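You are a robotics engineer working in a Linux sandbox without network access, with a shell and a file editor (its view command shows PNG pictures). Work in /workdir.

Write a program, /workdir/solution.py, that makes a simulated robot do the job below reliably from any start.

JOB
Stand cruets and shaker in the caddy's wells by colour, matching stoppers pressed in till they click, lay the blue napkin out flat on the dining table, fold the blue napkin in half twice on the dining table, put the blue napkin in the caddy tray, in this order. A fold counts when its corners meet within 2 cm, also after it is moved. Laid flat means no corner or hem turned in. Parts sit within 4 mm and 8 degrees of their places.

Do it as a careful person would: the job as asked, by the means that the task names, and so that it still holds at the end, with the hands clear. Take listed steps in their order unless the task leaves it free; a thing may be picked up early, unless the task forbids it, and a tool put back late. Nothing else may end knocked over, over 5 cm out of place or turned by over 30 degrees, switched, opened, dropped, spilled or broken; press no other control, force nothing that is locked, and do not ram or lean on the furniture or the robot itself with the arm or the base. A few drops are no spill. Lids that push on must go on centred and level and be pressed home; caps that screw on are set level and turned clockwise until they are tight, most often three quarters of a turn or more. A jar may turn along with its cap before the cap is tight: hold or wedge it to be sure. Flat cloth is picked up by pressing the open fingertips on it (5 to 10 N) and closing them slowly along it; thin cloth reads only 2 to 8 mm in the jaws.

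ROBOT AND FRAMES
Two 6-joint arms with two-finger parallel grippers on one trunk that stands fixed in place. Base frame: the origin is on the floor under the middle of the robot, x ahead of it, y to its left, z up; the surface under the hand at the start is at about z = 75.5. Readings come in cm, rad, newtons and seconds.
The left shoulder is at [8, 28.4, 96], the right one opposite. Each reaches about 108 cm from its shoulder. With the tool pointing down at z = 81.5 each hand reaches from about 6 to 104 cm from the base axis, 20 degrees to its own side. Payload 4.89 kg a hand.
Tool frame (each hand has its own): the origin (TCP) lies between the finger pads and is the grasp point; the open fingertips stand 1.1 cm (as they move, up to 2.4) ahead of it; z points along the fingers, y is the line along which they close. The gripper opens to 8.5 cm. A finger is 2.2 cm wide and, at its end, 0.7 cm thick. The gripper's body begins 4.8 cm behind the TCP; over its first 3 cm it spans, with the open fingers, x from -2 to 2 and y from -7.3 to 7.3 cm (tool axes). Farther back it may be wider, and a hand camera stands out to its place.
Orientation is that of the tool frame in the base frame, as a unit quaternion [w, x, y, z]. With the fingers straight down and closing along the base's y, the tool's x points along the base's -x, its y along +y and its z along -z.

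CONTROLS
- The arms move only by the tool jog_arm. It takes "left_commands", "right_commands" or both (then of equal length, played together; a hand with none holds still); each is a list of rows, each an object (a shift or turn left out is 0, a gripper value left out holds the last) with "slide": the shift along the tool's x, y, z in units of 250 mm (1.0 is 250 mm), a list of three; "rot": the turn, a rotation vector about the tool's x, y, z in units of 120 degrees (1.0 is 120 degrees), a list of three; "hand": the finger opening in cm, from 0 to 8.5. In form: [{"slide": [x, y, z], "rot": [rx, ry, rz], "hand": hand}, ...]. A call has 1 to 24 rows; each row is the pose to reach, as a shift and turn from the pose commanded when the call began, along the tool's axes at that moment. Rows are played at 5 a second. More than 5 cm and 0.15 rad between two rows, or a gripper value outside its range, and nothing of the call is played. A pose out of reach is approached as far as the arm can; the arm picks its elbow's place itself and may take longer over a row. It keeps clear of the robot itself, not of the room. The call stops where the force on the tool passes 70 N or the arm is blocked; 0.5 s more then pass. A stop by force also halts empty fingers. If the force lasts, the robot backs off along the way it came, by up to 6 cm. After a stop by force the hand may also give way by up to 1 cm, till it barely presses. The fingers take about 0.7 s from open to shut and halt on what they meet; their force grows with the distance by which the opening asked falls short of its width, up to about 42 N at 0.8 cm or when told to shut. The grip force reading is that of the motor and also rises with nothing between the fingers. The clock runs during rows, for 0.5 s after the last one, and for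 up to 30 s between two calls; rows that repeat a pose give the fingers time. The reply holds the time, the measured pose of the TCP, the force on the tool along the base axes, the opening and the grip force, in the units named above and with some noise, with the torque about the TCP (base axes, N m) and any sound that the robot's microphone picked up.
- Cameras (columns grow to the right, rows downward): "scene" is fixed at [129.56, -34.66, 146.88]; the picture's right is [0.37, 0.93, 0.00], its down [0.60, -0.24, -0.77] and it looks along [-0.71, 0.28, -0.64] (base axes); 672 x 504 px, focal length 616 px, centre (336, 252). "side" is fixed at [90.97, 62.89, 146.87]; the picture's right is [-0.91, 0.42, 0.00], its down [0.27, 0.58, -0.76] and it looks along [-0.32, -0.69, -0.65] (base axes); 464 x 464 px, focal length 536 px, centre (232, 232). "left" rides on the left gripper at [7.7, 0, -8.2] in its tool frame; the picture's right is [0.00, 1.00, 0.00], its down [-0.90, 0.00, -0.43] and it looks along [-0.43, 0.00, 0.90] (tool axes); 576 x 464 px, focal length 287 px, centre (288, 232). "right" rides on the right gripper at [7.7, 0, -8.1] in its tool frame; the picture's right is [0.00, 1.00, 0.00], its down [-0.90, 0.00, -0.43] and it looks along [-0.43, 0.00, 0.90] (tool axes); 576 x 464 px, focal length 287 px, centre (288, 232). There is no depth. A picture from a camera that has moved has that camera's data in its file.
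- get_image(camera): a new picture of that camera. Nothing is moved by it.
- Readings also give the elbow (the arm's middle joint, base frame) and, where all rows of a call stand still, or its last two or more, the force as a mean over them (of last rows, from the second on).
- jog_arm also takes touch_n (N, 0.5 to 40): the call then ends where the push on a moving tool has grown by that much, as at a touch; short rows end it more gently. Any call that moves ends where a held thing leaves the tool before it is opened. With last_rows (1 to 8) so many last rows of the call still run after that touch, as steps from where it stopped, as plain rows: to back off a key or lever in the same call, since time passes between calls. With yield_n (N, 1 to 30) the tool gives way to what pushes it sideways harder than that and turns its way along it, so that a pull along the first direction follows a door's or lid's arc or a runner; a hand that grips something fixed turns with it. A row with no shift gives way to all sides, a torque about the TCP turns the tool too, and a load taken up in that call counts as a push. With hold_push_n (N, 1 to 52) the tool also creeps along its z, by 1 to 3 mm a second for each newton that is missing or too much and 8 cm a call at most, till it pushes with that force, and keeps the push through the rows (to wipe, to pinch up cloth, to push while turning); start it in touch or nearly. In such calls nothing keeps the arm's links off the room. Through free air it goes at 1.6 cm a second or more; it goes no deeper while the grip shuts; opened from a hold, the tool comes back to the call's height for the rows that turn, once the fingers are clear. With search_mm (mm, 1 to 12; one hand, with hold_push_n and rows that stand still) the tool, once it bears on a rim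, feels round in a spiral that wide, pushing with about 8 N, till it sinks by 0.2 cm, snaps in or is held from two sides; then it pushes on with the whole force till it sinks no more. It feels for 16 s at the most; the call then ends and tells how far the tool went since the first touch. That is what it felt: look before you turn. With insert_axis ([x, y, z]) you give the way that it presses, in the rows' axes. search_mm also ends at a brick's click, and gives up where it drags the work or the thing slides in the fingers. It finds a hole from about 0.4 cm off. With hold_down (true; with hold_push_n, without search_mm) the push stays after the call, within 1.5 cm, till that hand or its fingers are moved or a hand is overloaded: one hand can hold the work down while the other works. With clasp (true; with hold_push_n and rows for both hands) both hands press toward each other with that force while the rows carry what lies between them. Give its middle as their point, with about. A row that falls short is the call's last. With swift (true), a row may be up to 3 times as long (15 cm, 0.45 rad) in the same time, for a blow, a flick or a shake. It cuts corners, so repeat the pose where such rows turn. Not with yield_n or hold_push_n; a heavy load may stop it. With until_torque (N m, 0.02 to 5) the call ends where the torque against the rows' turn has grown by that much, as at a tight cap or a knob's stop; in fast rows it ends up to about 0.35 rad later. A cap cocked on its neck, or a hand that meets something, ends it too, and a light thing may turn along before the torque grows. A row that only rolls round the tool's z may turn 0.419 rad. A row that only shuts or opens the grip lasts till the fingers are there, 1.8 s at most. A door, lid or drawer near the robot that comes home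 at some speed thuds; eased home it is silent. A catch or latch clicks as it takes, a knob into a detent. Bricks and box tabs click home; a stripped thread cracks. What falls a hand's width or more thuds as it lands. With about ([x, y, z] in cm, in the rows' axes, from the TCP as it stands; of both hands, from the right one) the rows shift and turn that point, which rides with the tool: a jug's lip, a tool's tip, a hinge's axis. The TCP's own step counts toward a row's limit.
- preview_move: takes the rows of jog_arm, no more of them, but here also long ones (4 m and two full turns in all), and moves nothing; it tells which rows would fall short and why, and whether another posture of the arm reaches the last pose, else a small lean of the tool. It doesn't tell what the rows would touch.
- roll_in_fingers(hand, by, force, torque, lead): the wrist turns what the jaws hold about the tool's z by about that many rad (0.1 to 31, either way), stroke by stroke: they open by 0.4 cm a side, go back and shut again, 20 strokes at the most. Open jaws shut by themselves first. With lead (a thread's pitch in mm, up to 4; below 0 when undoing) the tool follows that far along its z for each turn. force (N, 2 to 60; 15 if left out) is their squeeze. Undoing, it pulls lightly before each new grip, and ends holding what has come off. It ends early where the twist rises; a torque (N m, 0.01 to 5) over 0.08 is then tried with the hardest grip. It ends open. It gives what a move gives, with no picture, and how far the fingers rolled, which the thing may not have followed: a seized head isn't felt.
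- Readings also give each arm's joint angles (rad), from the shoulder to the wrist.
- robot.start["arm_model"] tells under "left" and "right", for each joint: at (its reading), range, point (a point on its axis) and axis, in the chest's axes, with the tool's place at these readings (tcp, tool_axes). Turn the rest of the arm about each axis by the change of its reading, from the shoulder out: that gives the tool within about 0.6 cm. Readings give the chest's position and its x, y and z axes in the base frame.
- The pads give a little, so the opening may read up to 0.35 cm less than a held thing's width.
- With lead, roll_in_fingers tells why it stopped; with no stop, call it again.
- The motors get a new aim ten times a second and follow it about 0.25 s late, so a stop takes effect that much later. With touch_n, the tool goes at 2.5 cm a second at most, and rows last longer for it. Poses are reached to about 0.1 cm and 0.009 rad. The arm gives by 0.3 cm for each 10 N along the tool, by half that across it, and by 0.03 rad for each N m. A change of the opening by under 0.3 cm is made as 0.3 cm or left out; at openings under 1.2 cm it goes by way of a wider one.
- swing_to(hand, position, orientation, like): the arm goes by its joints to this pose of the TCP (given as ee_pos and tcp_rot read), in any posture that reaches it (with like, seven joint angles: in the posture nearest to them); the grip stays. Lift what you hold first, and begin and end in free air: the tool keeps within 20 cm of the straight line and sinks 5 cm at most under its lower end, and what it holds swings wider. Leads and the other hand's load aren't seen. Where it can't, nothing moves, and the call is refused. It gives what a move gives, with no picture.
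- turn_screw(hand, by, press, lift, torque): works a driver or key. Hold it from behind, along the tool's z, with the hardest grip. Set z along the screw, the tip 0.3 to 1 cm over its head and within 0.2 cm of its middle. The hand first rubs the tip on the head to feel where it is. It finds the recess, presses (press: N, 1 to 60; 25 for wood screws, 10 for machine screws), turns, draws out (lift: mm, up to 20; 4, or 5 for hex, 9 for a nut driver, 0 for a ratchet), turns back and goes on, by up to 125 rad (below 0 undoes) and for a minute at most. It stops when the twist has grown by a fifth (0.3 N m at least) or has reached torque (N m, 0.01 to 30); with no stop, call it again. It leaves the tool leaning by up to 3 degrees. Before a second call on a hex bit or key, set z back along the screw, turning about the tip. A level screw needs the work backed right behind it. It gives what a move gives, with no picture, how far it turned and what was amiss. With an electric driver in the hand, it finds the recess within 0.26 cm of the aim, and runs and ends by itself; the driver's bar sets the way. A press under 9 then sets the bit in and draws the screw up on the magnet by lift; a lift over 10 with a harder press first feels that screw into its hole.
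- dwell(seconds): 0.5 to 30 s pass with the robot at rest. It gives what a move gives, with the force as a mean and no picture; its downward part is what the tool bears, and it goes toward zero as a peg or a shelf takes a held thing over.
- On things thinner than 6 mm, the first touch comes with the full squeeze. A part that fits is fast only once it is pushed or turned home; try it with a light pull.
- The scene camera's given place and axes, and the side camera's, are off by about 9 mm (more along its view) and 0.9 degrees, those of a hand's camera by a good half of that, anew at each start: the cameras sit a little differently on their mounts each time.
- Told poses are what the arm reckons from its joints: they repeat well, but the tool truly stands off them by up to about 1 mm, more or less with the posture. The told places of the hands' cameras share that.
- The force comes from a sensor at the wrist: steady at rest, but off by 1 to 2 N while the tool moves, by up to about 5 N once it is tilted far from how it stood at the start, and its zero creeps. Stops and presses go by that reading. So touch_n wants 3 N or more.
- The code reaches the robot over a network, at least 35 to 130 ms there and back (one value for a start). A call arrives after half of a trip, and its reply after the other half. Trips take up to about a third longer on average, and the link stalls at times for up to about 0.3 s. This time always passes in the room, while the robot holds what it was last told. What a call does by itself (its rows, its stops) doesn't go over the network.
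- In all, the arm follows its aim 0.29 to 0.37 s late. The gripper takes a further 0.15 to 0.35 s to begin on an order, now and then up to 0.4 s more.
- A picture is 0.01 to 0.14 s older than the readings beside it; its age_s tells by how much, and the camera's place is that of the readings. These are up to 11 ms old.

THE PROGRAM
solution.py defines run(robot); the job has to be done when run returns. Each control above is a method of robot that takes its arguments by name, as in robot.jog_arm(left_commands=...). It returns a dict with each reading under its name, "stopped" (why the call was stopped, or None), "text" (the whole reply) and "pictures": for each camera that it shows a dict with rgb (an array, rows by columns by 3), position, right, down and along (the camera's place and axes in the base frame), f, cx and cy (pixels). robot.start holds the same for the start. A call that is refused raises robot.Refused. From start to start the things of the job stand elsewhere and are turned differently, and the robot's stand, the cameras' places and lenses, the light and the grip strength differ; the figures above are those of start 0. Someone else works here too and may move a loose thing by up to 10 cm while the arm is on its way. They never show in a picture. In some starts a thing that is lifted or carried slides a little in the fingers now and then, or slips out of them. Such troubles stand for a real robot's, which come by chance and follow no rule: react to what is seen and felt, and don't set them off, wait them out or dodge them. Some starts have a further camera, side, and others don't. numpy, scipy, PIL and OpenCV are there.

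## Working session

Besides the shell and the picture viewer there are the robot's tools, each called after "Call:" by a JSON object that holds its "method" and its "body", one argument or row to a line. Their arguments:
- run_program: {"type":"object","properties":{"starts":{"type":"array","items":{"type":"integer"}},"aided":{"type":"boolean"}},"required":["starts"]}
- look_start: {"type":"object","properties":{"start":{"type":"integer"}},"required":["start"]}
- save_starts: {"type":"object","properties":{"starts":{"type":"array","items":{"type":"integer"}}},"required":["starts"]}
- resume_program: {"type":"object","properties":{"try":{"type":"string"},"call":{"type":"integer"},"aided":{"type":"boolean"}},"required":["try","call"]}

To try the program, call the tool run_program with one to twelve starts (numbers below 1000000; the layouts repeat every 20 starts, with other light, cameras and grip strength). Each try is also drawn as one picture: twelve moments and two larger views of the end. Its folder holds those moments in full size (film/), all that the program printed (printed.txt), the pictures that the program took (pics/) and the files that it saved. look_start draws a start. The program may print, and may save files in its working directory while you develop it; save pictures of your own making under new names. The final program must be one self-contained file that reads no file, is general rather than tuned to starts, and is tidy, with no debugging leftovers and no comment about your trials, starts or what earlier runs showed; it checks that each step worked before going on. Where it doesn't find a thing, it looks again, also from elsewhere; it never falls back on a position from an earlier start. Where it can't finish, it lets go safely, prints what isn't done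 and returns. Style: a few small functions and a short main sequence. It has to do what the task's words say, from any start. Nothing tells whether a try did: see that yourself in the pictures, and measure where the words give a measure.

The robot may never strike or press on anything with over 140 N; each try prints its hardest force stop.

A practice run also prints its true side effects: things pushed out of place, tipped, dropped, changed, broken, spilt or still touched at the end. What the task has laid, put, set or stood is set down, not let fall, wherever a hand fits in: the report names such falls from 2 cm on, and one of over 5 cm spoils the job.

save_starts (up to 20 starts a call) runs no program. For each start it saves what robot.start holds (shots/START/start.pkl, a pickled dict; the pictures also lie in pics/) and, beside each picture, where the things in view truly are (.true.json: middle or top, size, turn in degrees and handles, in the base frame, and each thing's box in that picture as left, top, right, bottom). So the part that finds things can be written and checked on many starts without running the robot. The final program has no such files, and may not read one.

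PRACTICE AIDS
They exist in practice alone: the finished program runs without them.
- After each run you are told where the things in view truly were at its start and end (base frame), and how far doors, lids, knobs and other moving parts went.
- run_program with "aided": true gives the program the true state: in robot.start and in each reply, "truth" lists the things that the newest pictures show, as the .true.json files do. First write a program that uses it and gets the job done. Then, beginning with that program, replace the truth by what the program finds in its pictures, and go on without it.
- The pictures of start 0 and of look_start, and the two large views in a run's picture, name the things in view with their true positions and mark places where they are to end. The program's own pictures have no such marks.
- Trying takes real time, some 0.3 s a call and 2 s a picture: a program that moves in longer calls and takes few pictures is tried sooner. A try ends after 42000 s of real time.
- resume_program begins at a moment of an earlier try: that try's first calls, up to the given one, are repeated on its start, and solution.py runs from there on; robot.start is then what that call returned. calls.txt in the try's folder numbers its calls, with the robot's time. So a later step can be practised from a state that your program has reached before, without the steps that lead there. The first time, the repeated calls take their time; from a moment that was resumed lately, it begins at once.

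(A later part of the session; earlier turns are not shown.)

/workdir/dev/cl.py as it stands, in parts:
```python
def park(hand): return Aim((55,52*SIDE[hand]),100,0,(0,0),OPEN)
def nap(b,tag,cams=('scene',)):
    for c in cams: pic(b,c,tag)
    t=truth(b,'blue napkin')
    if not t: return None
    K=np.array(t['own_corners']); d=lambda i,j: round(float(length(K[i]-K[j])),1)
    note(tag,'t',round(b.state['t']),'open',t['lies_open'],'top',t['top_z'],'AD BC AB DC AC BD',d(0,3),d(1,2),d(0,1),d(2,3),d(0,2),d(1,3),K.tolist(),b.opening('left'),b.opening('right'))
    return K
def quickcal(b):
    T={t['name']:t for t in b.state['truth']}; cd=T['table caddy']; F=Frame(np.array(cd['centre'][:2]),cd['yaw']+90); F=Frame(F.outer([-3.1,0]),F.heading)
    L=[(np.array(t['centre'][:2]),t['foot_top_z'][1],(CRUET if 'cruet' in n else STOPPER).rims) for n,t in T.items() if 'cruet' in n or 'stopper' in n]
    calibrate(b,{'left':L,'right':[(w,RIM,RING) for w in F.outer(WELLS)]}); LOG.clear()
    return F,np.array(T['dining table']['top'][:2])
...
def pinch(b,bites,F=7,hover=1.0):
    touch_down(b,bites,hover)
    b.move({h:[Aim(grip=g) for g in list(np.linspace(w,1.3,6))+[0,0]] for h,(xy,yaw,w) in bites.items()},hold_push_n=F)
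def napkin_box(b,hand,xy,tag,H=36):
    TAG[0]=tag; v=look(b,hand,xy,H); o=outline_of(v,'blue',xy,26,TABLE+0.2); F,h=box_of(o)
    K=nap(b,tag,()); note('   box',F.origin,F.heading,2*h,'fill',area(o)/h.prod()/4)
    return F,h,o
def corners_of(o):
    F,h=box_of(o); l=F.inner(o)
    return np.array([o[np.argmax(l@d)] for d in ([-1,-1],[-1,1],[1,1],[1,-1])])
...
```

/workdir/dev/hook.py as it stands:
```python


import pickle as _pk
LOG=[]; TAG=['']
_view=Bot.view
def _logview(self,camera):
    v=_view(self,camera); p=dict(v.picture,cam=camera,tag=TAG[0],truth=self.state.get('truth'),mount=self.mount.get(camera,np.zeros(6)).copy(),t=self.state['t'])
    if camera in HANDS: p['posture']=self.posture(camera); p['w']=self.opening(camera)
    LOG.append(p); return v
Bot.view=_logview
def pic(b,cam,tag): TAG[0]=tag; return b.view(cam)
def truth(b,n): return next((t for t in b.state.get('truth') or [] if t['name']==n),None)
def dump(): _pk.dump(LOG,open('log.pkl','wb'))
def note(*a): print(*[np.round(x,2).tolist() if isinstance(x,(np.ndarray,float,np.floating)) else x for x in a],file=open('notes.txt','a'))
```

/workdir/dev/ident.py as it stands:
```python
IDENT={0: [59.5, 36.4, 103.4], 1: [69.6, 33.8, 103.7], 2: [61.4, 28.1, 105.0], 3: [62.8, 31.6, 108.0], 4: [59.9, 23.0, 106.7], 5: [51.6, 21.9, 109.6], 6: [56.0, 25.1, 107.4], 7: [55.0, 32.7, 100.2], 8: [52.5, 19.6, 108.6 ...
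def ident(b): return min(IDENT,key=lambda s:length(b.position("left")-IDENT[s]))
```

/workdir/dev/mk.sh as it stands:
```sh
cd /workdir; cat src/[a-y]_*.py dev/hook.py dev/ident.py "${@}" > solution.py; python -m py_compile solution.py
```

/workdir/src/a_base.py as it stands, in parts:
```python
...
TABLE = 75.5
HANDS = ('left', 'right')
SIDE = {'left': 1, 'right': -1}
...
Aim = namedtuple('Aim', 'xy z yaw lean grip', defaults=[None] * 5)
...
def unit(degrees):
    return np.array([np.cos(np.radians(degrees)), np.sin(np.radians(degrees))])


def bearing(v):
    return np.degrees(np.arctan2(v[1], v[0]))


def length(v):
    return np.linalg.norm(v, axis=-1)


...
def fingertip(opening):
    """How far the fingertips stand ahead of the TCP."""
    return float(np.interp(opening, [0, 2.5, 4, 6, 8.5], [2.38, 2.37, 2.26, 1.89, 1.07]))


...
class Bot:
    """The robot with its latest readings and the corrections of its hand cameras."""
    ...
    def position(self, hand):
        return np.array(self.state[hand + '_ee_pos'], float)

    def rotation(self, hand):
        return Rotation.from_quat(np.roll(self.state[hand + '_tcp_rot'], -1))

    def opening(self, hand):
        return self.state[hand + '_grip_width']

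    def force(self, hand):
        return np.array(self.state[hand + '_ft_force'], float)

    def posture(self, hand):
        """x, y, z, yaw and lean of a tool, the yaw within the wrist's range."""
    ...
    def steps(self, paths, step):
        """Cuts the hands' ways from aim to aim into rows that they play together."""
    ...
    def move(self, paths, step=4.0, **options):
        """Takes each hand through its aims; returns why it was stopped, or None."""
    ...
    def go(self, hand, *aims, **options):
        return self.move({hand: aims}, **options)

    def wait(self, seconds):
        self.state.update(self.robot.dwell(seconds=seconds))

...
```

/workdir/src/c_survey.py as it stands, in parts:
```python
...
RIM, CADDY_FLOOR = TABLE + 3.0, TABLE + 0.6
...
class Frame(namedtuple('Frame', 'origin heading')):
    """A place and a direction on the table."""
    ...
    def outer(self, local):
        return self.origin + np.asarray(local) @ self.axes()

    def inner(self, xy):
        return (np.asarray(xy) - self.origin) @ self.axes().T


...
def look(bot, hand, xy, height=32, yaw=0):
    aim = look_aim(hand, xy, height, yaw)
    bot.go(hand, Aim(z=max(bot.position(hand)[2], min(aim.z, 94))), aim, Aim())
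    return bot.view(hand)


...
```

View /workdir/dev/m0.png

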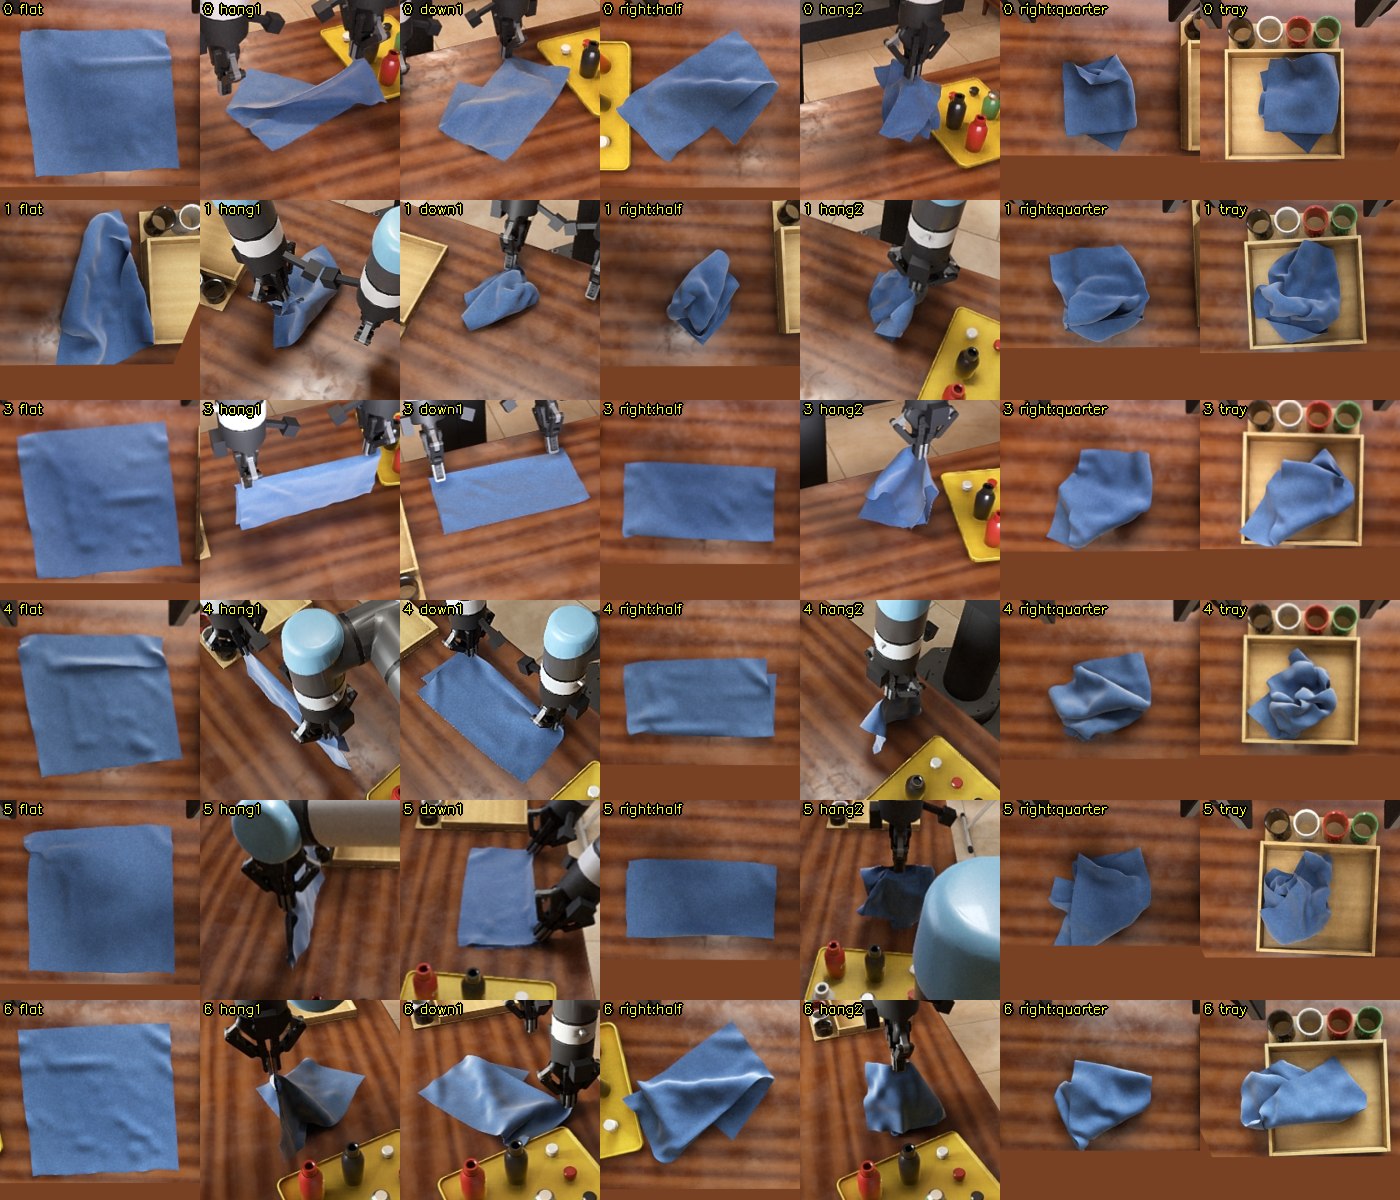

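```bash
cd /workdir; for s in 0 3 4 5 6; do grep -E "^\(|REL (pinch1|hang1|half|pinch2|hang2|down2 g50)" runs/023_start$s/notes.txt | sed 's/REL //;s/B,C,D-A//' | cut -c1-170; done; cd dev; python sh.py 023_start0,023_start3,023_start4,023_start5,023_start6 right:pinch1,right:pinch2,hang2,"down2 g50" 300
```

```text
(3, 'g0', 4.5, 7, 'g0', 'spine')
pinch1 max 40.9  [[-0.6, 29.3, 0.2], [25.3, 32.1, 0.0], [27.3, 3.5, 0.0]] top 76.9 0.0
hang1 max 31.0  [[21.4, 19.2, 2.7], [23.4, 20.0, 3.4], [23.6, -4.6, 0.1]] top 91.4 0.0
half max 28.0  [[7.2, 21.6, 1.2], [7.2, 22.8, 1.6], [23.0, -0.3, 0.0]] top 78.7 8.48
pinch2 max 24.4  [[9.0, 19.1, -0.5], [8.8, 19.6, 0.7], [21.9, -0.9, -0.7]] top 78.8 0.36
hang2 max 18.8  [[15.6, 5.5, -9.0], [14.5, 8.4, -8.2], [14.6, 1.8, -9.5]] top 92.9 0.31
down2 g50 max 20.4  [[16.5, 10.6, 0.0], [17.6, 10.2, 1.1], [16.5, 10.9, -0.1]] top 80.3 0.36
(2.5, 'g30', 4, 10, 'g50', 'spine')
pinch1 max 40.2  [[-2.5, 29.2, 0.0], [24.2, 32.1, 0.1], [26.1, 2.8, 0.0]] top 76.6 0.2
hang1 max 30.1  [[0.3, 29.1, 0.0], [1.9, 30.0, 0.1], [1.9, 0.8, 0.2]] top 92.2 0.2
half max 29.8  [[0.0, 29.3, 0.1], [0.8, 29.8, 0.2], [0.0, 0.5, 0.1]] top 76.7 8.52
pinch2 max 27.5  [[0.4, 27.5, 0.1], [1.3, 26.8, 0.2], [0.0, 0.5, 0.1]] top 77.6 0.36
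hang2 max 14.4  [[2.5, 13.5, 0.1], [8.5, 11.6, 1.4], [7.9, 8.4, 1.4]] top 92.3 0.15
down2 g50 max 18.2  [[-7.4, 11.0, 0.1], [9.5, 4.2, 0.0], [6.2, 5.5, 0.2]] top 79.3 0.15
(3.5, 'g0', 5, 7, 'g50', 'centre')
pinch1 max 39.8  [[-2.6, 29.0, 0.3], [21.8, 33.3, 0.0], [25.1, 4.2, 0.1]] top 77.3 0.2
hang1 max 31.4  [[-2.1, 28.2, -0.7], [0.4, 31.4, 0.4], [1.3, 2.5, -2.4]] top 92.3 0.2
half max 30.9  [[0.4, 29.0, 0.0], [1.9, 30.8, 0.0], [3.0, 2.1, 0.2]] top 77.2 8.52
pinch2 max 27.6  [[0.5, 26.5, 0.0], [2.0, 27.5, 0.0], [3.1, 2.1, 0.4]] top 79.7 0.29
hang2 max 8.5  [[0.9, 0.9, 0.0], [6.1, 5.8, 1.3], [2.8, 1.6, 0.8]] top 92.3 0.2
down2 g50 max 13.6  [[7.7, 1.3, 0.0], [13.4, -2.2, 0.0], [11.4, -2.0, 0.0]] top 79.6 0.2
(3, 'g30', 4.5, 7, 'g30', 'corner')
pinch1 max 39.7  [[1.0, 29.2, 0.2], [26.3, 29.8, 0.0], [26.4, 0.5, 0.0]] top 77.2 0.21
hang1 max 29.1  [[2.5, 28.4, 1.2], [3.5, 28.1, -0.9], [1.8, -0.7, 0.2]] top 92.5 0.21
half max 29.8  [[-1.8, 28.9, 0.0], [0.7, 28.3, 0.0], [-0.4, -0.9, 0.1]] top 77.0 8.53
pinch2 max 27.2  [[-1.6, 26.6, 0.0], [0.8, 24.6, 0.0], [-0.3, -0.6, 0.1]] top 78.8 0.29
hang2 max 7.3  [[-4.3, 4.6, -0.7], [1.5, 4.4, 3.5], [0.3, -0.9, 0.5]] top 92.9 0.23
down2 g50 max 9.1  [[-9.0, 0.9, -0.1], [-0.1, -0.3, 0.1], [0.0, -0.3, -0.1]] top 79.0 0.21
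(2.5, 'g0', 4, 14, 'g50', 'spine')
pinch1 max 41.0  [[-1.3, 29.2, 0.2], [26.0, 31.7, 0.0], [26.8, 1.9, 0.1]] top 76.6 0.04
hang1 max 31.3  [[18.4, 16.9, 3.5], [20.8, 22.8, 5.2], [23.3, -2.5, 0.1]] top 92.4 0.04
half max 25.8  [[8.4, 14.9, 0.0], [7.7, 20.6, 1.8], [23.3, 0.1, 0.2]] top 78.8 8.51
pinch2 max 25.7  [[9.4, 14.3, 0.0], [7.8, 20.7, 1.4], [22.9, 0.0, 0.1]] top 79.7 0.15
hang2 max 18.1  [[6.3, 10.3, 0.0], [14.0, 11.4, 1.8], [13.6, 10.3, 1.7]] top 92.3 0.15
down2 g50 max 10.9  [[-2.9, 5.1, -0.1], [7.1, 8.3, 0.0], [4.4, 7.7, 0.9]] top 79.1 0.15
```

View /workdir/dev/m0.png

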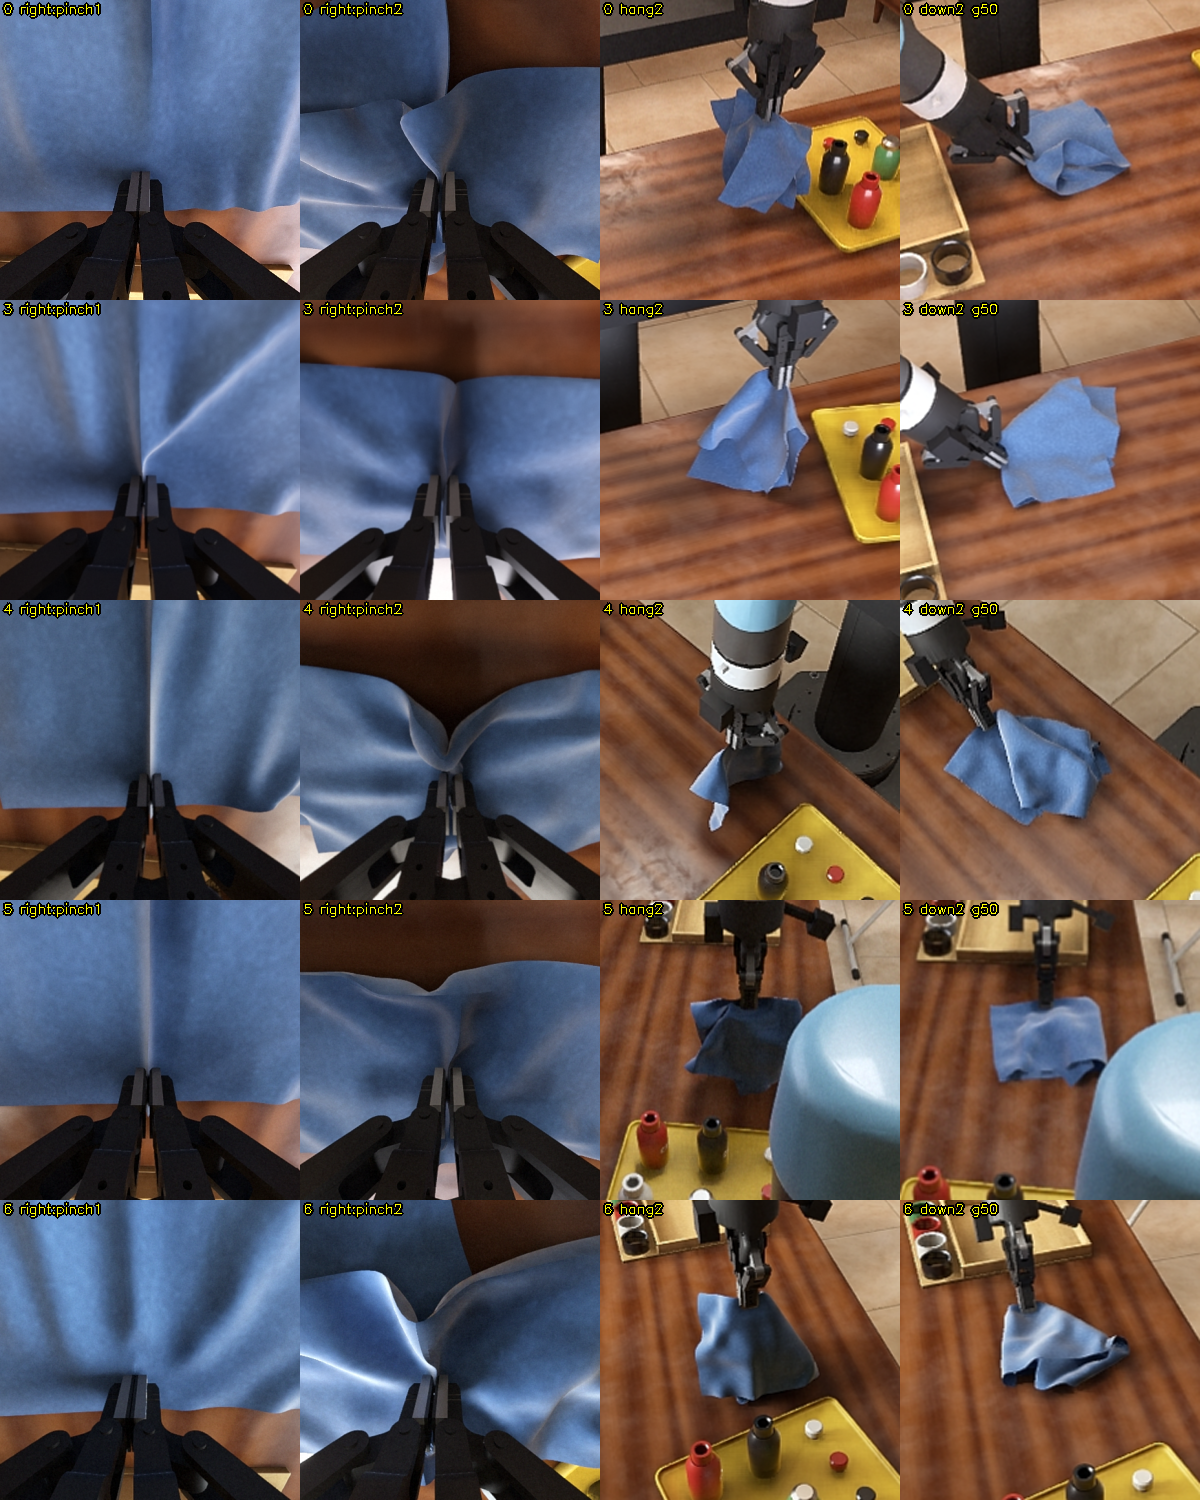

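```bash
cd /workdir; python - <<'E'
s=open('dev/cl.py').read()
s=s[:s.index('def corners_of')]
s=s.replace("""    b.move({h:[Aim(grip=g) for g in list(np.linspace(w,1.3,6))+[0,0]] for h,(xy,yaw,w) in bites.items()},hold_push_n=F)""",
"""    b.move({h:[Aim(z=b.position(h)[2]+fingertip(g)-fingertip(w),grip=g) for g in [w]+list(np.linspace(w,1.3,int(w*1.5)))+[0,0]] for h,(xy,yaw,w) in bites.items()},hold_push_n=F)""")
s+='''
def corners_of(o,heading):
    l=Frame(o.mean(0),heading).inner(o)
    return np.array([o[np.argmax(l@d)] for d in ([-1,-1],[-1,1],[1,1],[1,-1])])
def rel(b,tag,cam='scene'):
    pic(b,cam,tag); t=truth(b,'blue napkin')
    if not t: note(tag,'unseen'); return
    K=np.array(t['own_corners']); d=lambda i,j:'%.1f(%.1f %.1f %.1f)'%(length(K[i]-K[j]),*(K[j]-K[i]))
    note('REL',tag,'AD',d(0,3),'BC',d(1,2),*(['AB',d(0,1),'DC',d(3,2),'MAX %.1f'%length(K[:,None]-K).max()] if length(K[0]-K[1])<20 else []),'top',t['top_z'],b.opening('left'),b.opening('right'))
_move=Bot.move
def _chk(self,paths,step=4.,**o):
    goal={h:v[-1][0] for h,v in self.steps(paths,step).items()}; r=_move(self,paths,step,**o)
    for h in paths:
        if not o and length(self.position(h)-goal[h][:3])>0.7: note('SHORT',h,goal[h],self.posture(h),r)
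    return r
Bot.move=_chk
def flatten(b,e,yc,W=5,ins=3.7,rel_F=4):
    for h,k,d in(('left',2,-45),('right',3,135)):
        for n in range(3):
            K=nap(b,'start'); pinch(b,{h:(K[k,:2]+unit(d)*ins,45,W)},hover=2.5)
            if b.opening(h)>.1: break
            note('MISS',h); pic(b,h,'miss'); b.go(h,Aim(grip=W),Aim(z=86))
        b.go(h,Aim(z=80))
    b.move({h:[Aim(z=90),Aim((e+10,yc+10*SIDE[h]),110,-45*SIDE[h])] for h in HANDS},step=2.5)
    b.wait(0.5); f0=b.force('left')[1]-b.force('right')[1]; half=10
    while half<16:
        half+=0.3; b.move({h:[Aim((e+10,yc+SIDE[h]*half)),Aim(),Aim()] for h in HANDS})
        T=(f0-b.force('left')[1]+b.force('right')[1])/2
        if T>0.8: break
    half-=T/8; note('half',half,T,b.opening('left'),b.opening('right'))
    b.move({h:[Aim((x,yc+SIDE[h]*half),z) for x,z in ((e+1,106),(e+11,96),(e+20,84),(e+24,79),(e+26,78.0))] for h in HANDS},step=2)
    P={h:b.position(h)[:2] for h in HANDS}
    b.move({h:[Aim(P[h]+unit(45*SIDE[h])*min(g,W)/2+[dx,0],grip=g) for g,dx in [(g,0) for g in (0,0,1.3,2,2.7,3.4,4.2,W,W+.4,W+.4)]+[(W+.4,dx) for dx in(.7,1.4,2.1,2.8,2.8)]] for h in HANDS},hold_push_n=rel_F)
    b.move({h:[Aim(z=90)] for h in HANDS},step=2); b.go('left',park('left'))
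def lay(b,ends,yaws,d,L,T=19,ln=30,floor=TABLE):
    u=unit(d); s,c=np.sin(np.radians(ln)),np.cos(np.radians(ln))
    def aim(h,t,z): return Aim(ends[h]+u*((t-1)*T+2.38*s),floor+z+2.38*c,yaws[h],u*ln)
    b.move({h:[Aim(z=floor+L+4),aim(h,0,L+1.6)] for h in ends},step=2)
    rel(b,'hang')
    b.move({h:[aim(h,*q) for q in ((0,L+.5),(.33,L-2.5),(.65,.5*L),(.86,.2*L),(.94,1),(1,.8))] for h in ends},step=1.5)
def release(b,hs,w=2.5):
    b.move({h:[Aim(grip=w),Aim()] for h in hs})
    b.move({h:[Aim(*(lambda p:(p[:2],p[2]))(b.position(h)+b.rotation(h).apply([0,0,-4]))),Aim(z=90,lean=(0,0))] for h in hs},step=2)
'''
open('dev/cl.py','w').write(s)
E
cat > dev/e32.py <<'E'
def run(robot):
    b=Bot(robot)
    try: job(b)
    finally: dump()
def job(b):
    s=ident(b); V={0:(5,135,6,'along'),1:(4.5,150,7,'across'),3:(5,170,5,'spine'),4:(6,150,8,'along')}[s]; note(V)
    W1,psi,W2,tr=V
    caddy,tb=quickcal(b); e=tb[0]-40; yc=tb[1]+0.5
    b.move({h:[park(h)] for h in HANDS})
    flatten(b,e,yc)
    F,h,o=napkin_box(b,'right',np.array([e+18,yc]),'flat'); A,B,C,D=Q=corners_of(o,F.heading); note('Q',Q)
    L=length(A-B); v=unit(bearing(B+C-A-D))
    pinch(b,{'left':((B+C)/2-2*v,bearing(-v),W1),'right':((A+D)/2+2*v,bearing(-v),W1)}); rel(b,'pinch1','right')
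    half=length(b.position('left')-b.position('right'))/2; mid=np.array([e+18.5,yc]); sp=mid+6.3*unit(psi-90)
    b.move({k:[Aim(z=TABLE+L/2+4)]+[Aim(mid+SIDE[k]*half*unit(a),yaw=a-180) for a in np.linspace(bearing(v),psi,8)] for k in HANDS},step=2)
    lay(b,{k:sp+SIDE[k]*half*unit(psi) for k in HANDS},{k:psi-180 for k in HANDS},psi-90,L/2); rel(b,'down1')
    release(b,HANDS); b.go('left',park('left'))
    F,h,o=napkin_box(b,'right',mid,'half'); rel(b,'half','right'); A,B,C,D=Q=corners_of(o,psi-180); note('Q',Q)
    a=bearing(C+D-A-B)+90; v=unit(a); c=Q.mean(0); sh=((B+C-A-D)/2)@unit(a-90)/14.6
    pinch(b,{k:(c+SIDE[k]*6*(v+0*sh*unit(a-90)),a-180*(k=='left'),W2) for k in HANDS},F=9); rel(b,'pinch2','right'); pic(b,'left','pinch2')
    sp=mid+6.3*unit(a+90); half=length(b.position('left')-b.position('right'))/2
    lay(b,{k:sp+SIDE[k]*half*v for k in HANDS},{k:a-180*(k=='left') for k in HANDS},a+90,L/2); rel(b,'down2')
    release(b,HANDS); b.go('left',park('left'))
    F,h,o=napkin_box(b,'right',mid,'quarter',28); rel(b,'quarter','right'); A,B,C,D=Q=corners_of(o,a-90); a=bearing(B-A); c=Q.mean(0)
    if tr=='spine':
        pinch(b,{'right':((A+B)/2+1.5*unit(a-90),a,5)}); rel(b,'pinch3','right')
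        b.go('right',Aim(z=97),Aim(caddy.origin,yaw=caddy.heading+90),step=2.5)
        lay(b,{'right':caddy.outer([-5,0])},{'right':caddy.heading+90},caddy.heading+180,L/2-1,14,25,CADDY_FLOOR+.5); rel(b,'down3'); release(b,['right'],2)
    else:
        W=8.5; y=-90 if tr=='along' else 0
        pinch(b,{'right':(c,a+y,W)},F=10); rel(b,'pinch3','right')
        b.go('right',Aim(z=90),step=2.5); rel(b,'lift3')
        b.go('right',Aim(caddy.origin,yaw=caddy.heading+90+y),step=2.5)
        b.go('right',Aim(z=79),step=1.5); rel(b,'down3')
        b.go('right',*[Aim(z=79-fingertip(0)+fingertip(g),grip=g) for g in (0,0,0,0,1.3,2.2,3,4,5,6,7,8,W,W,W)],hold_push_n=6); b.go('right',Aim(z=90),step=2)
    TAG[0]='tray'; look(b,'right',caddy.origin,28); rel(b,'end','right')
E
sh dev/mk.sh dev/cl.py dev/e32.py; python dev/mock.py 3; python dev/mock.py 1
```

```text
mock ok 98 calls
mock ok 97 calls
```

Call:
{"method": "run_program", "body": {
  "starts": [0,1,3,4],
  "aided": true
}}

```text
start 0: the program ran to its end; ended at 199 s after 96 calls; force stops 0; side effects: none; picture: runs/024_start0/film.png
truly, at the start (base frame, cm): table caddy middle [66.0, -36.0, 77.0], turned -90.0 degrees; soy cruet middle [63.3, 21.5, 80.0], turned -90.0 degrees; vinegar cruet middle [70.8, 30.5, 80.0], turned -90.0 degrees; chili cruet middle [70.8, 21.5, 80.0], turned -90.0 degrees; sesame shaker middle [63.3, 30.5, 79.2], turned -90.0 degrees; black stopper middle [55.8, 31.6, 77.0], turned -90.0 degrees; white stopper middle [55.8, 20.6, 77.0], turned -90.0 degrees; red stopper middle [55.8, 26.1, 77.0], turned -90.0 degrees; blue napkin middle [66.5, -2.9, 77.4], its own corners [[57.6, -9.1, 75.7], [60.0, -0.1, 75.6], [64.3, 11.3, 77.3], [77.2, -8.7, 75.6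]], 33% lying open; dining table top [85.0, -5.0, 75.5], turned 90.0 degrees; caddy tray top [62.9, -36.0, 76.1], turned -90.0 degrees; yellow drying tray middle [62.8, 26.0, 76.0], turned -90.0 degrees
truly, at the end (base frame, cm): table caddy middle [65.5, -36.7, 77.0], turned -89.0 degrees; soy cruet middle [64.5, 22.9, 80.0], turned -85.0 degrees; vinegar cruet middle [71.2, 32.5, 80.0], turned -85.0 degrees; chili cruet middle [71.9, 23.5, 80.0], turned -85.0 degrees; sesame shaker middle [63.7, 31.8, 79.2], turned -85.0 degrees; black stopper middle [56.1, 32.2, 77.0], turned -85.0 degrees; white stopper middle [57.1, 21.2, 77.0], turned -85.0 degrees; red stopper middle [56.6, 26.7, 77.0], turned -85.0 degrees; blue napkin middle [61.7, -34.2, 77.8], its own corners [[55.6, -30.0, 78.4], [57.8, -42.8, 76.2], [55.0, -28.2, 76.2], [68.3, -39.4, 76.2]], 22% lying open; dining table top [85.0, -5.0, 75.5], turned 90.0 degrees; caddy tray top [62.4, -36.8, 76.1], turned -89.0 degrees; yellow drying tray middle [63.6, 27.3, 76.0], turned -85.0 degrees

start 1: the program ran to its end; ended at 172 s after 77 calls; force stops 0; side effects: none; picture: runs/024_start1/film.png
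truly, at the start (base frame, cm): table caddy middle [66.2, -32.2, 77.0], turned -87.0 degrees; soy cruet middle [66.9, 27.5, 80.0], turned -94.0 degrees; vinegar cruet middle [75.1, 35.9, 80.0], turned -94.0 degrees; chili cruet middle [74.4, 26.9, 80.0], turned -94.0 degrees; sesame shaker middle [67.6, 36.5, 79.2], turned -94.0 degrees; black stopper middle [60.2, 38.0, 77.0], turned -94.0 degrees; white stopper middle [59.4, 27.0, 77.0], turned -94.0 degrees; red stopper middle [59.8, 32.5, 77.0], turned -94.0 degrees; blue napkin middle [66.5, 2.1, 77.4], its own corners [[57.6, -4.1, 75.7], [60.0, 4.9, 75.6], [64.3, 16.3, 77.3], [77.2, -3.7, 75.6]], 33% lying open; dining table top [85.0, 0.0, 75.5], turned 90.0 degrees; caddy tray top [63.1, -32.3, 76.1], turned -87.0 degrees; yellow drying tray middle [66.8, 32.0, 76.0], turned -94.0 degrees
truly, at the end (base frame, cm): table caddy middle [66.2, -32.2, 77.0], turned -87.0 degrees; soy cruet middle [66.9, 27.5, 80.0], turned -94.0 degrees; vinegar cruet middle [75.1, 35.9, 80.0], turned -94.0 degrees; chili cruet middle [74.4, 26.9, 80.0], turned -94.0 degrees; sesame shaker middle [67.6, 36.5, 79.2], turned -94.0 degrees; black stopper middle [60.2, 38.0, 77.0], turned -94.0 degrees; white stopper middle [59.4, 27.0, 77.0], turned -94.0 degrees; red stopper middle [59.8, 32.5, 77.0], turned -94.0 degrees; blue napkin middle [63.4, -32.3, 77.3], its own corners [[64.0, -38.9, 79.5], [60.6, -37.1, 76.1], [63.4, -37.0, 76.1], [64.3, -37.5, 80.5]], 20% lying open; dining table top [85.0, 0.0, 75.5], turned 90.0 degrees; caddy tray top [63.1, -32.3, 76.1], turned -87.0 degrees; yellow drying tray middle [66.8, 32.0, 76.0], turned -94.0 degrees

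start 3: the program crashed; ended at 126 s after 57 calls; force stops 0; side effects: blue napkin is still touched; picture: runs/024_start3/film.png
truly, at the start (base frame, cm): table caddy middle [65.7, -36.7, 77.0], turned -91.0 degrees; soy cruet middle [63.9, 22.6, 80.0], turned -102.0 degrees; vinegar cruet middle [73.2, 29.8, 80.0], turned -102.0 degrees; chili cruet middle [71.3, 21.0, 80.0], turned -102.0 degrees; sesame shaker middle [65.8, 31.4, 79.2], turned -102.0 degrees; black stopper middle [58.7, 34.0, 77.0], turned -102.0 degrees; white stopper middle [56.4, 23.2, 77.0], turned -102.0 degrees; red stopper middle [57.6, 28.6, 77.0], turned -102.0 degrees; blue napkin middle [66.5, -2.9, 77.4], its own corners [[57.6, -9.1, 75.7], [60.0, -0.1, 75.6], [64.3, 11.3, 77.3], [77.2, -8.7, 75.6]], 33% lying open; dining table top [85.0, -5.0, 75.5], turned 90.0 degrees; caddy tray top [62.6, -36.6, 76.1], turned -91.0 degrees; yellow drying tray middle [64.4, 27.1, 76.0], turned -102.0 degrees
truly, at the end (base frame, cm): table caddy middle [65.9, -38.0, 77.0], turned -94.0 degrees; soy cruet middle [66.3, 24.9, 80.0], turned -93.0 degrees; vinegar cruet middle [74.2, 33.5, 80.0], turned -93.0 degrees; chili cruet middle [73.8, 24.6, 80.0], turned -93.0 degrees; sesame shaker middle [66.7, 33.9, 79.2], turned -93.0 degrees; black stopper middle [59.3, 35.2, 77.0], turned -93.0 degrees; white stopper middle [58.8, 24.2, 77.0], turned -93.0 degrees; red stopper middle [59.0, 29.7, 77.0], turned -93.0 degrees; blue napkin middle [65.9, -7.5, 77.4], its own corners [[59.4, -11.9, 77.6], [64.4, -8.3, 75.6], [65.5, -4.5, 75.6], [78.6, -2.3, 76.9]], 24% lying open; dining table top [85.0, -5.0, 75.5], turned 90.0 degrees; caddy tray top [62.8, -37.7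, 76.1], turned -94.0 degrees; yellow drying tray middle [66.0, 29.4, 76.0], turned -92.0 degrees
Traceback (most recent call last):
  File "solution.py", line 111, in move
    reply = self.robot.jog_arm(**rows, **options)
Refused: row 1 steps farther than a row can; nothing moved

During handling of the above exception, another exception occurred:

Traceback (most recent call last):
  File "solution.py", line 510, in run
    try: job(b)
         ~~~^^^
  File "solution.py", line 522, in job
    b.move({k:[Aim(z=TABLE+L/2+4)]+[Aim(mid+SIDE[k]*half*unit(a),yaw=a-180) for a in np.linspace(bearing(v),psi,8)] for k in HANDS},step=2)
    ~~~~~~^^^^^^^^^^^^^^^^^^^^^^^^^^^^^^^^^^^^^^^^^^^^^^^^^^^^^^^^^^^^^^^^^^^^^^^^^^^^^^^^^^^^^^^^^^^^^^^^^^^^^^^^^^^^^^^^^^^^^^^^^^^^^^^^^
  File "solution.py", line 476, in _chk
    goal={h:v[-1][0] for h,v in self.steps(paths,step).items()}; r=_move(self,paths,step,**o)
                                                                   ~~~~~^^^^^^^^^^^^^^^^^^^^^
  File "solution.py", line 113, in move
    raise Trouble(f'a move was refused: {refusal}')
<run_path>.Trouble: a move was refused: row 1 steps farther than a row can; nothing moved

start 4: the program ran to its end; ended at 199 s after 96 calls; force stops 1, the hardest at 70 N; side effects: none; picture: runs/024_start4/film.png
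truly, at the start (base frame, cm): table caddy middle [65.8, -36.9, 77.0], turned -92.0 degrees; soy cruet middle [65.0, 22.8, 80.0], turned -93.0 degrees; vinegar cruet middle [72.9, 31.5, 80.0], turned -93.0 degrees; chili cruet middle [72.5, 22.5, 80.0], turned -93.0 degrees; sesame shaker middle [65.4, 31.8, 79.2], turned -93.0 degrees; black stopper middle [57.9, 33.2, 77.0], turned -93.0 degrees; white stopper middle [57.4, 22.2, 77.0], turned -93.0 degrees; red stopper middle [57.7, 27.7, 77.0], turned -93.0 degrees; blue napkin middle [66.5, -2.9, 77.4], its own corners [[57.6, -9.1, 75.7], [60.0, -0.1, 75.6], [64.3, 11.3, 77.3], [77.2, -8.7, 75.6]], 33% lying open; dining table top [85.0, -5.0, 75.5], turned 90.0 degrees; caddy tray top [62.7, -36.8, 76.1], turned -92.0 degrees; yellow drying tray middle [64.7, 27.4, 76.0], turned -93.0 degrees
truly, at the end (base frame, cm): table caddy middle [67.8, -37.7, 77.0], turned -98.0 degrees; soy cruet middle [65.0, 22.9, 80.0], turned -93.0 degrees; vinegar cruet middle [72.9, 31.5, 80.0], turned -93.0 degrees; chili cruet middle [105.0, 6.7, 77.4], turned 143.0 degrees; sesame shaker middle [65.4, 31.8, 79.2], turned -93.0 degrees; black stopper middle [57.9, 33.2, 77.0], turned -93.0 degrees; white stopper middle [57.4, 22.2, 77.0], turned -92.0 degrees; red stopper middle [57.7, 27.7, 77.0], turned -93.0 degrees; blue napkin middle [62.2, -36.1, 77.5], its own corners [[56.2, -38.1, 77.1], [67.1, -30.4, 76.2], [66.3, -27.2, 76.2], [63.0, -36.5, 76.2]], 24% lying open; dining table top [85.0, -5.0, 75.5], turned 90.0 degrees; caddy tray top [64.8, -37.2, 76.1], turned -98.0 degrees; yellow drying tray middle [64.7, 27.4, 76.0], turned -93.0 degrees
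```

```bash
cd /workdir; for s in 0 1 3 4; do grep -E "^\(|^REL|MISS|SHORT|^half [0-9]|^flat" runs/024_start$s/notes.txt | sed 's/REL //;s/\[\[.*//' | cut -c1-150 | awk '/^pinch1/{c++} {if(S!=1 && n>8) next; n++; print}' S=$s; done; cd dev; python sh.py 024 left:miss#0,flat,hang#0,right:half#0,right:pinch2,hang#1,right:quarter#0,tray 200
```

```text
(5, 135, 6, 'along')
half 17.81 -14.5 0.0 0.2
flat t 92 open 0.29 top 80.4 AD BC AB DC AC BD 25.5 7.6 5.3 14.2 11.3 21.5 
SHORT left [64.81, -17.65, 78.58, -92.56, 0.0, 0.0] [65.01, -13.31, 86.77, -88.05, 2.62, 7.99] None
SHORT right [64.54, -23.7, 78.58, -92.56, 0.0, 0.0] [64.63, -25.14, 86.48, -90.16, -4.15, -8.18] None
pinch1 AD 25.5(23.1 -10.7 0.0) BC 7.6(7.6 -0.3 0.0) AB 5.3(2.5 -4.7 0.0) DC 14.2(-13.0 5.7 0.0) MAX 25.5 top 80.4 0.0 0.0
SHORT left [51.25, -8.53, 86.87, -45.0, 21.21, 21.21] [50.72, -7.33, 86.85, -40.13, 21.29, 26.76] None
SHORT right [59.47, -16.75, 86.87, -45.0, 21.21, 21.21] [60.48, -16.84, 86.98, -44.6, 18.7, 13.39] None
hang AD 25.5(23.1 -10.7 0.0) BC 7.6(7.6 -0.3 0.0) AB 5.3(2.5 -4.7 0.0) DC 14.2(-13.0 5.7 0.0) MAX 25.5 top 80.4 0.0 0.0
(4.5, 150, 7, 'across')
half 8.23 16.6 0.16 0.21
SHORT left [71.0, 8.73, 78.0, -44.41, 0.14, 2.17] [71.0, 9.59, 78.18, -44.56, -0.01, 0.87] None
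SHORT right [71.0, -7.73, 78.0, 45.18, 0.14, -2.42] [71.16, -8.6, 78.02, 45.18, 0.1, -0.83] None
flat t 70 open 0.75 top 79.0 AD BC AB DC AC BD 29.0 17.5 27.5 22.7 30.2 36.3 
pinch1 AD 26.0(26.0 -0.9 0.2) BC 14.5(12.8 -6.8 0.0) top 78.0 0.81 0.21
hang AD 2.2(1.1 1.9 -0.1) BC 1.4(0.5 -0.9 -1.0) top 91.8 0.21 0.21
SHORT left [58.11, 12.26, 78.36, -30.0, 15.0, 25.98] [57.2, 10.59, 79.4, -30.15, 15.1, 26.19] None
SHORT right [76.38, 1.71, 78.36, -30.0, 15.0, 25.98] [74.97, -0.65, 80.09, -29.89, 14.98, 26.0] None
down1 AD 0.8(-0.1 0.8 0.0) BC 0.7(-0.2 -0.7 -0.1) top 79.2 0.21 0.21
SHORT left [58.21, 12.37, 90.0, -30.15, 0.0, 0.0] [57.47, 11.19, 80.52, -30.03, 14.97, 26.25] None
SHORT right [75.97, 1.07, 90.0, -29.89, 0.0, 0.0] [74.94, -0.43, 80.65, -29.97, 14.48, 25.87] None
SHORT right [64.72, 0.5, 103.3, 0.0, 0.0, 0.0] [74.79, -0.56, 82.84, -29.97, 14.45, 25.76] None
half AD 0.9(-0.1 0.9 0.0) BC 0.3(0.0 -0.3 -0.1) top 78.6 8.51 2.48
pinch2 AD 0.7(0.3 0.6 0.0) BC 0.4(-0.1 0.4 -0.1) top 78.5 0.28 0.39
hang AD 1.5(-0.1 1.4 -0.5) BC 0.3(0.0 0.3 -0.1) AB 15.8(-9.1 6.8 -11.0) DC 15.0(-9.0 5.7 -10.6) MAX 16.0 top 92.5 0.23 0.21
down2 AD 0.8(0.4 0.7 0.0) BC 0.3(0.3 0.0 -0.1) AB 5.4(4.5 -2.9 -0.1) DC 5.7(4.4 -3.6 -0.2) MAX 5.7 top 78.6 0.23 0.23
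quarter AD 0.6(0.2 0.6 -0.1) BC 0.3(0.3 0.0 -0.1) AB 5.3(4.5 -2.8 -0.1) DC 5.7(4.6 -3.4 -0.1) MAX 5.7 top 78.4 8.51 8.51
pinch3 AD 0.9(0.2 0.3 -0.8) BC 1.9(-0.7 -0.2 -1.8) AB 2.4(1.9 -0.1 -1.5) DC 2.8(1.0 -0.6 -2.5) MAX 3.5 top 79.5 8.51 0.39
lift3 AD 1.0(0.9 0.1 -0.5) BC 2.0(1.3 -1.4 0.7) AB 13.0(1.4 1.3 -12.9) DC 11.8(1.8 -0.2 -11.7) MAX 13.0 top 90.4 8.51 0.39
down3 AD 1.1(0.5 0.9 -0.5) BC 2.8(2.8 0.1 -0.1) AB 5.8(-2.4 0.9 -5.2) DC 4.8(-0.1 0.1 -4.8) MAX 5.8 top 81.4 8.51 0.39
end AD 1.7(0.3 1.4 1.0) BC 2.8(2.8 0.1 0.0) AB 5.1(-3.4 1.8 -3.4) DC 4.5(-0.9 0.5 -4.4) MAX 5.8 top 81.6 8.51 8.51
(5, 170, 5, 'spine')
half 18.34 -18.75 0.0 0.24
flat t 99 open 0.28 top 80.8 AD BC AB DC AC BD 26.1 4.5 8.4 14.5 12.2 17.7 
SHORT left [63.62, -20.4, 78.58, -92.37, 0.0, 0.0] [63.77, -12.55, 87.17, -82.29, 2.81, 5.31] None
SHORT right [63.48, -23.65, 78.58, -92.37, 0.0, 0.0] [63.25, -23.46, 87.1, -84.8, -3.13, -6.15] None
pinch1 AD 22.1(20.7 -7.7 -0.4) BC 4.4(3.9 2.1 0.1) AB 7.2(7.1 -0.8 -1.2) DC 13.3(-9.7 9.0 -0.7) MAX 22.1 top 80.1 0.0 0.44
(6, 150, 8, 'along')
SHORT left [55.0, 5.5, 110.0, -45.0, -0.32, -0.13] [54.82, 4.37, 110.15, -44.67, -0.36, 2.13] None
SHORT right [55.0, -14.5, 110.0, 45.0, 0.26, -0.02] [54.7, -13.22, 110.1, 45.03, 0.07, -2.57] None
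SHORT left [55.0, 5.8, 110.15, -44.67, -0.36, 2.13] [55.15, 6.95, 110.04, -44.92, -0.13, -0.32] stopped in row 3 (right hand): the held thing left the
SHORT right [55.0, -14.8, 110.1, 45.03, 0.07, -2.57] [55.23, -16.02, 110.01, 44.82, -0.06, -0.15] stopped in row 3 (right hand): the held thing left t
half 20.95 -39.6 0.23 0.0
SHORT left [71.0, 16.45, 78.0, -44.92, -0.15, -0.06] [67.8, 16.42, 80.55, -44.92, -0.51, -0.04] stopped in row 3 (right hand): the force on the tool p
SHORT right [71.0, -25.45, 78.0, 44.82, 0.0, 0.0] [67.77, -25.49, 80.61, 44.82, -0.04, 0.11] stopped in row 3 (right hand): the force on the tool pass
flat t 100 open 0.38 top 80.1 AD BC AB DC AC BD 14.0 16.4 12.4 17.1 28.1 6.4 
```

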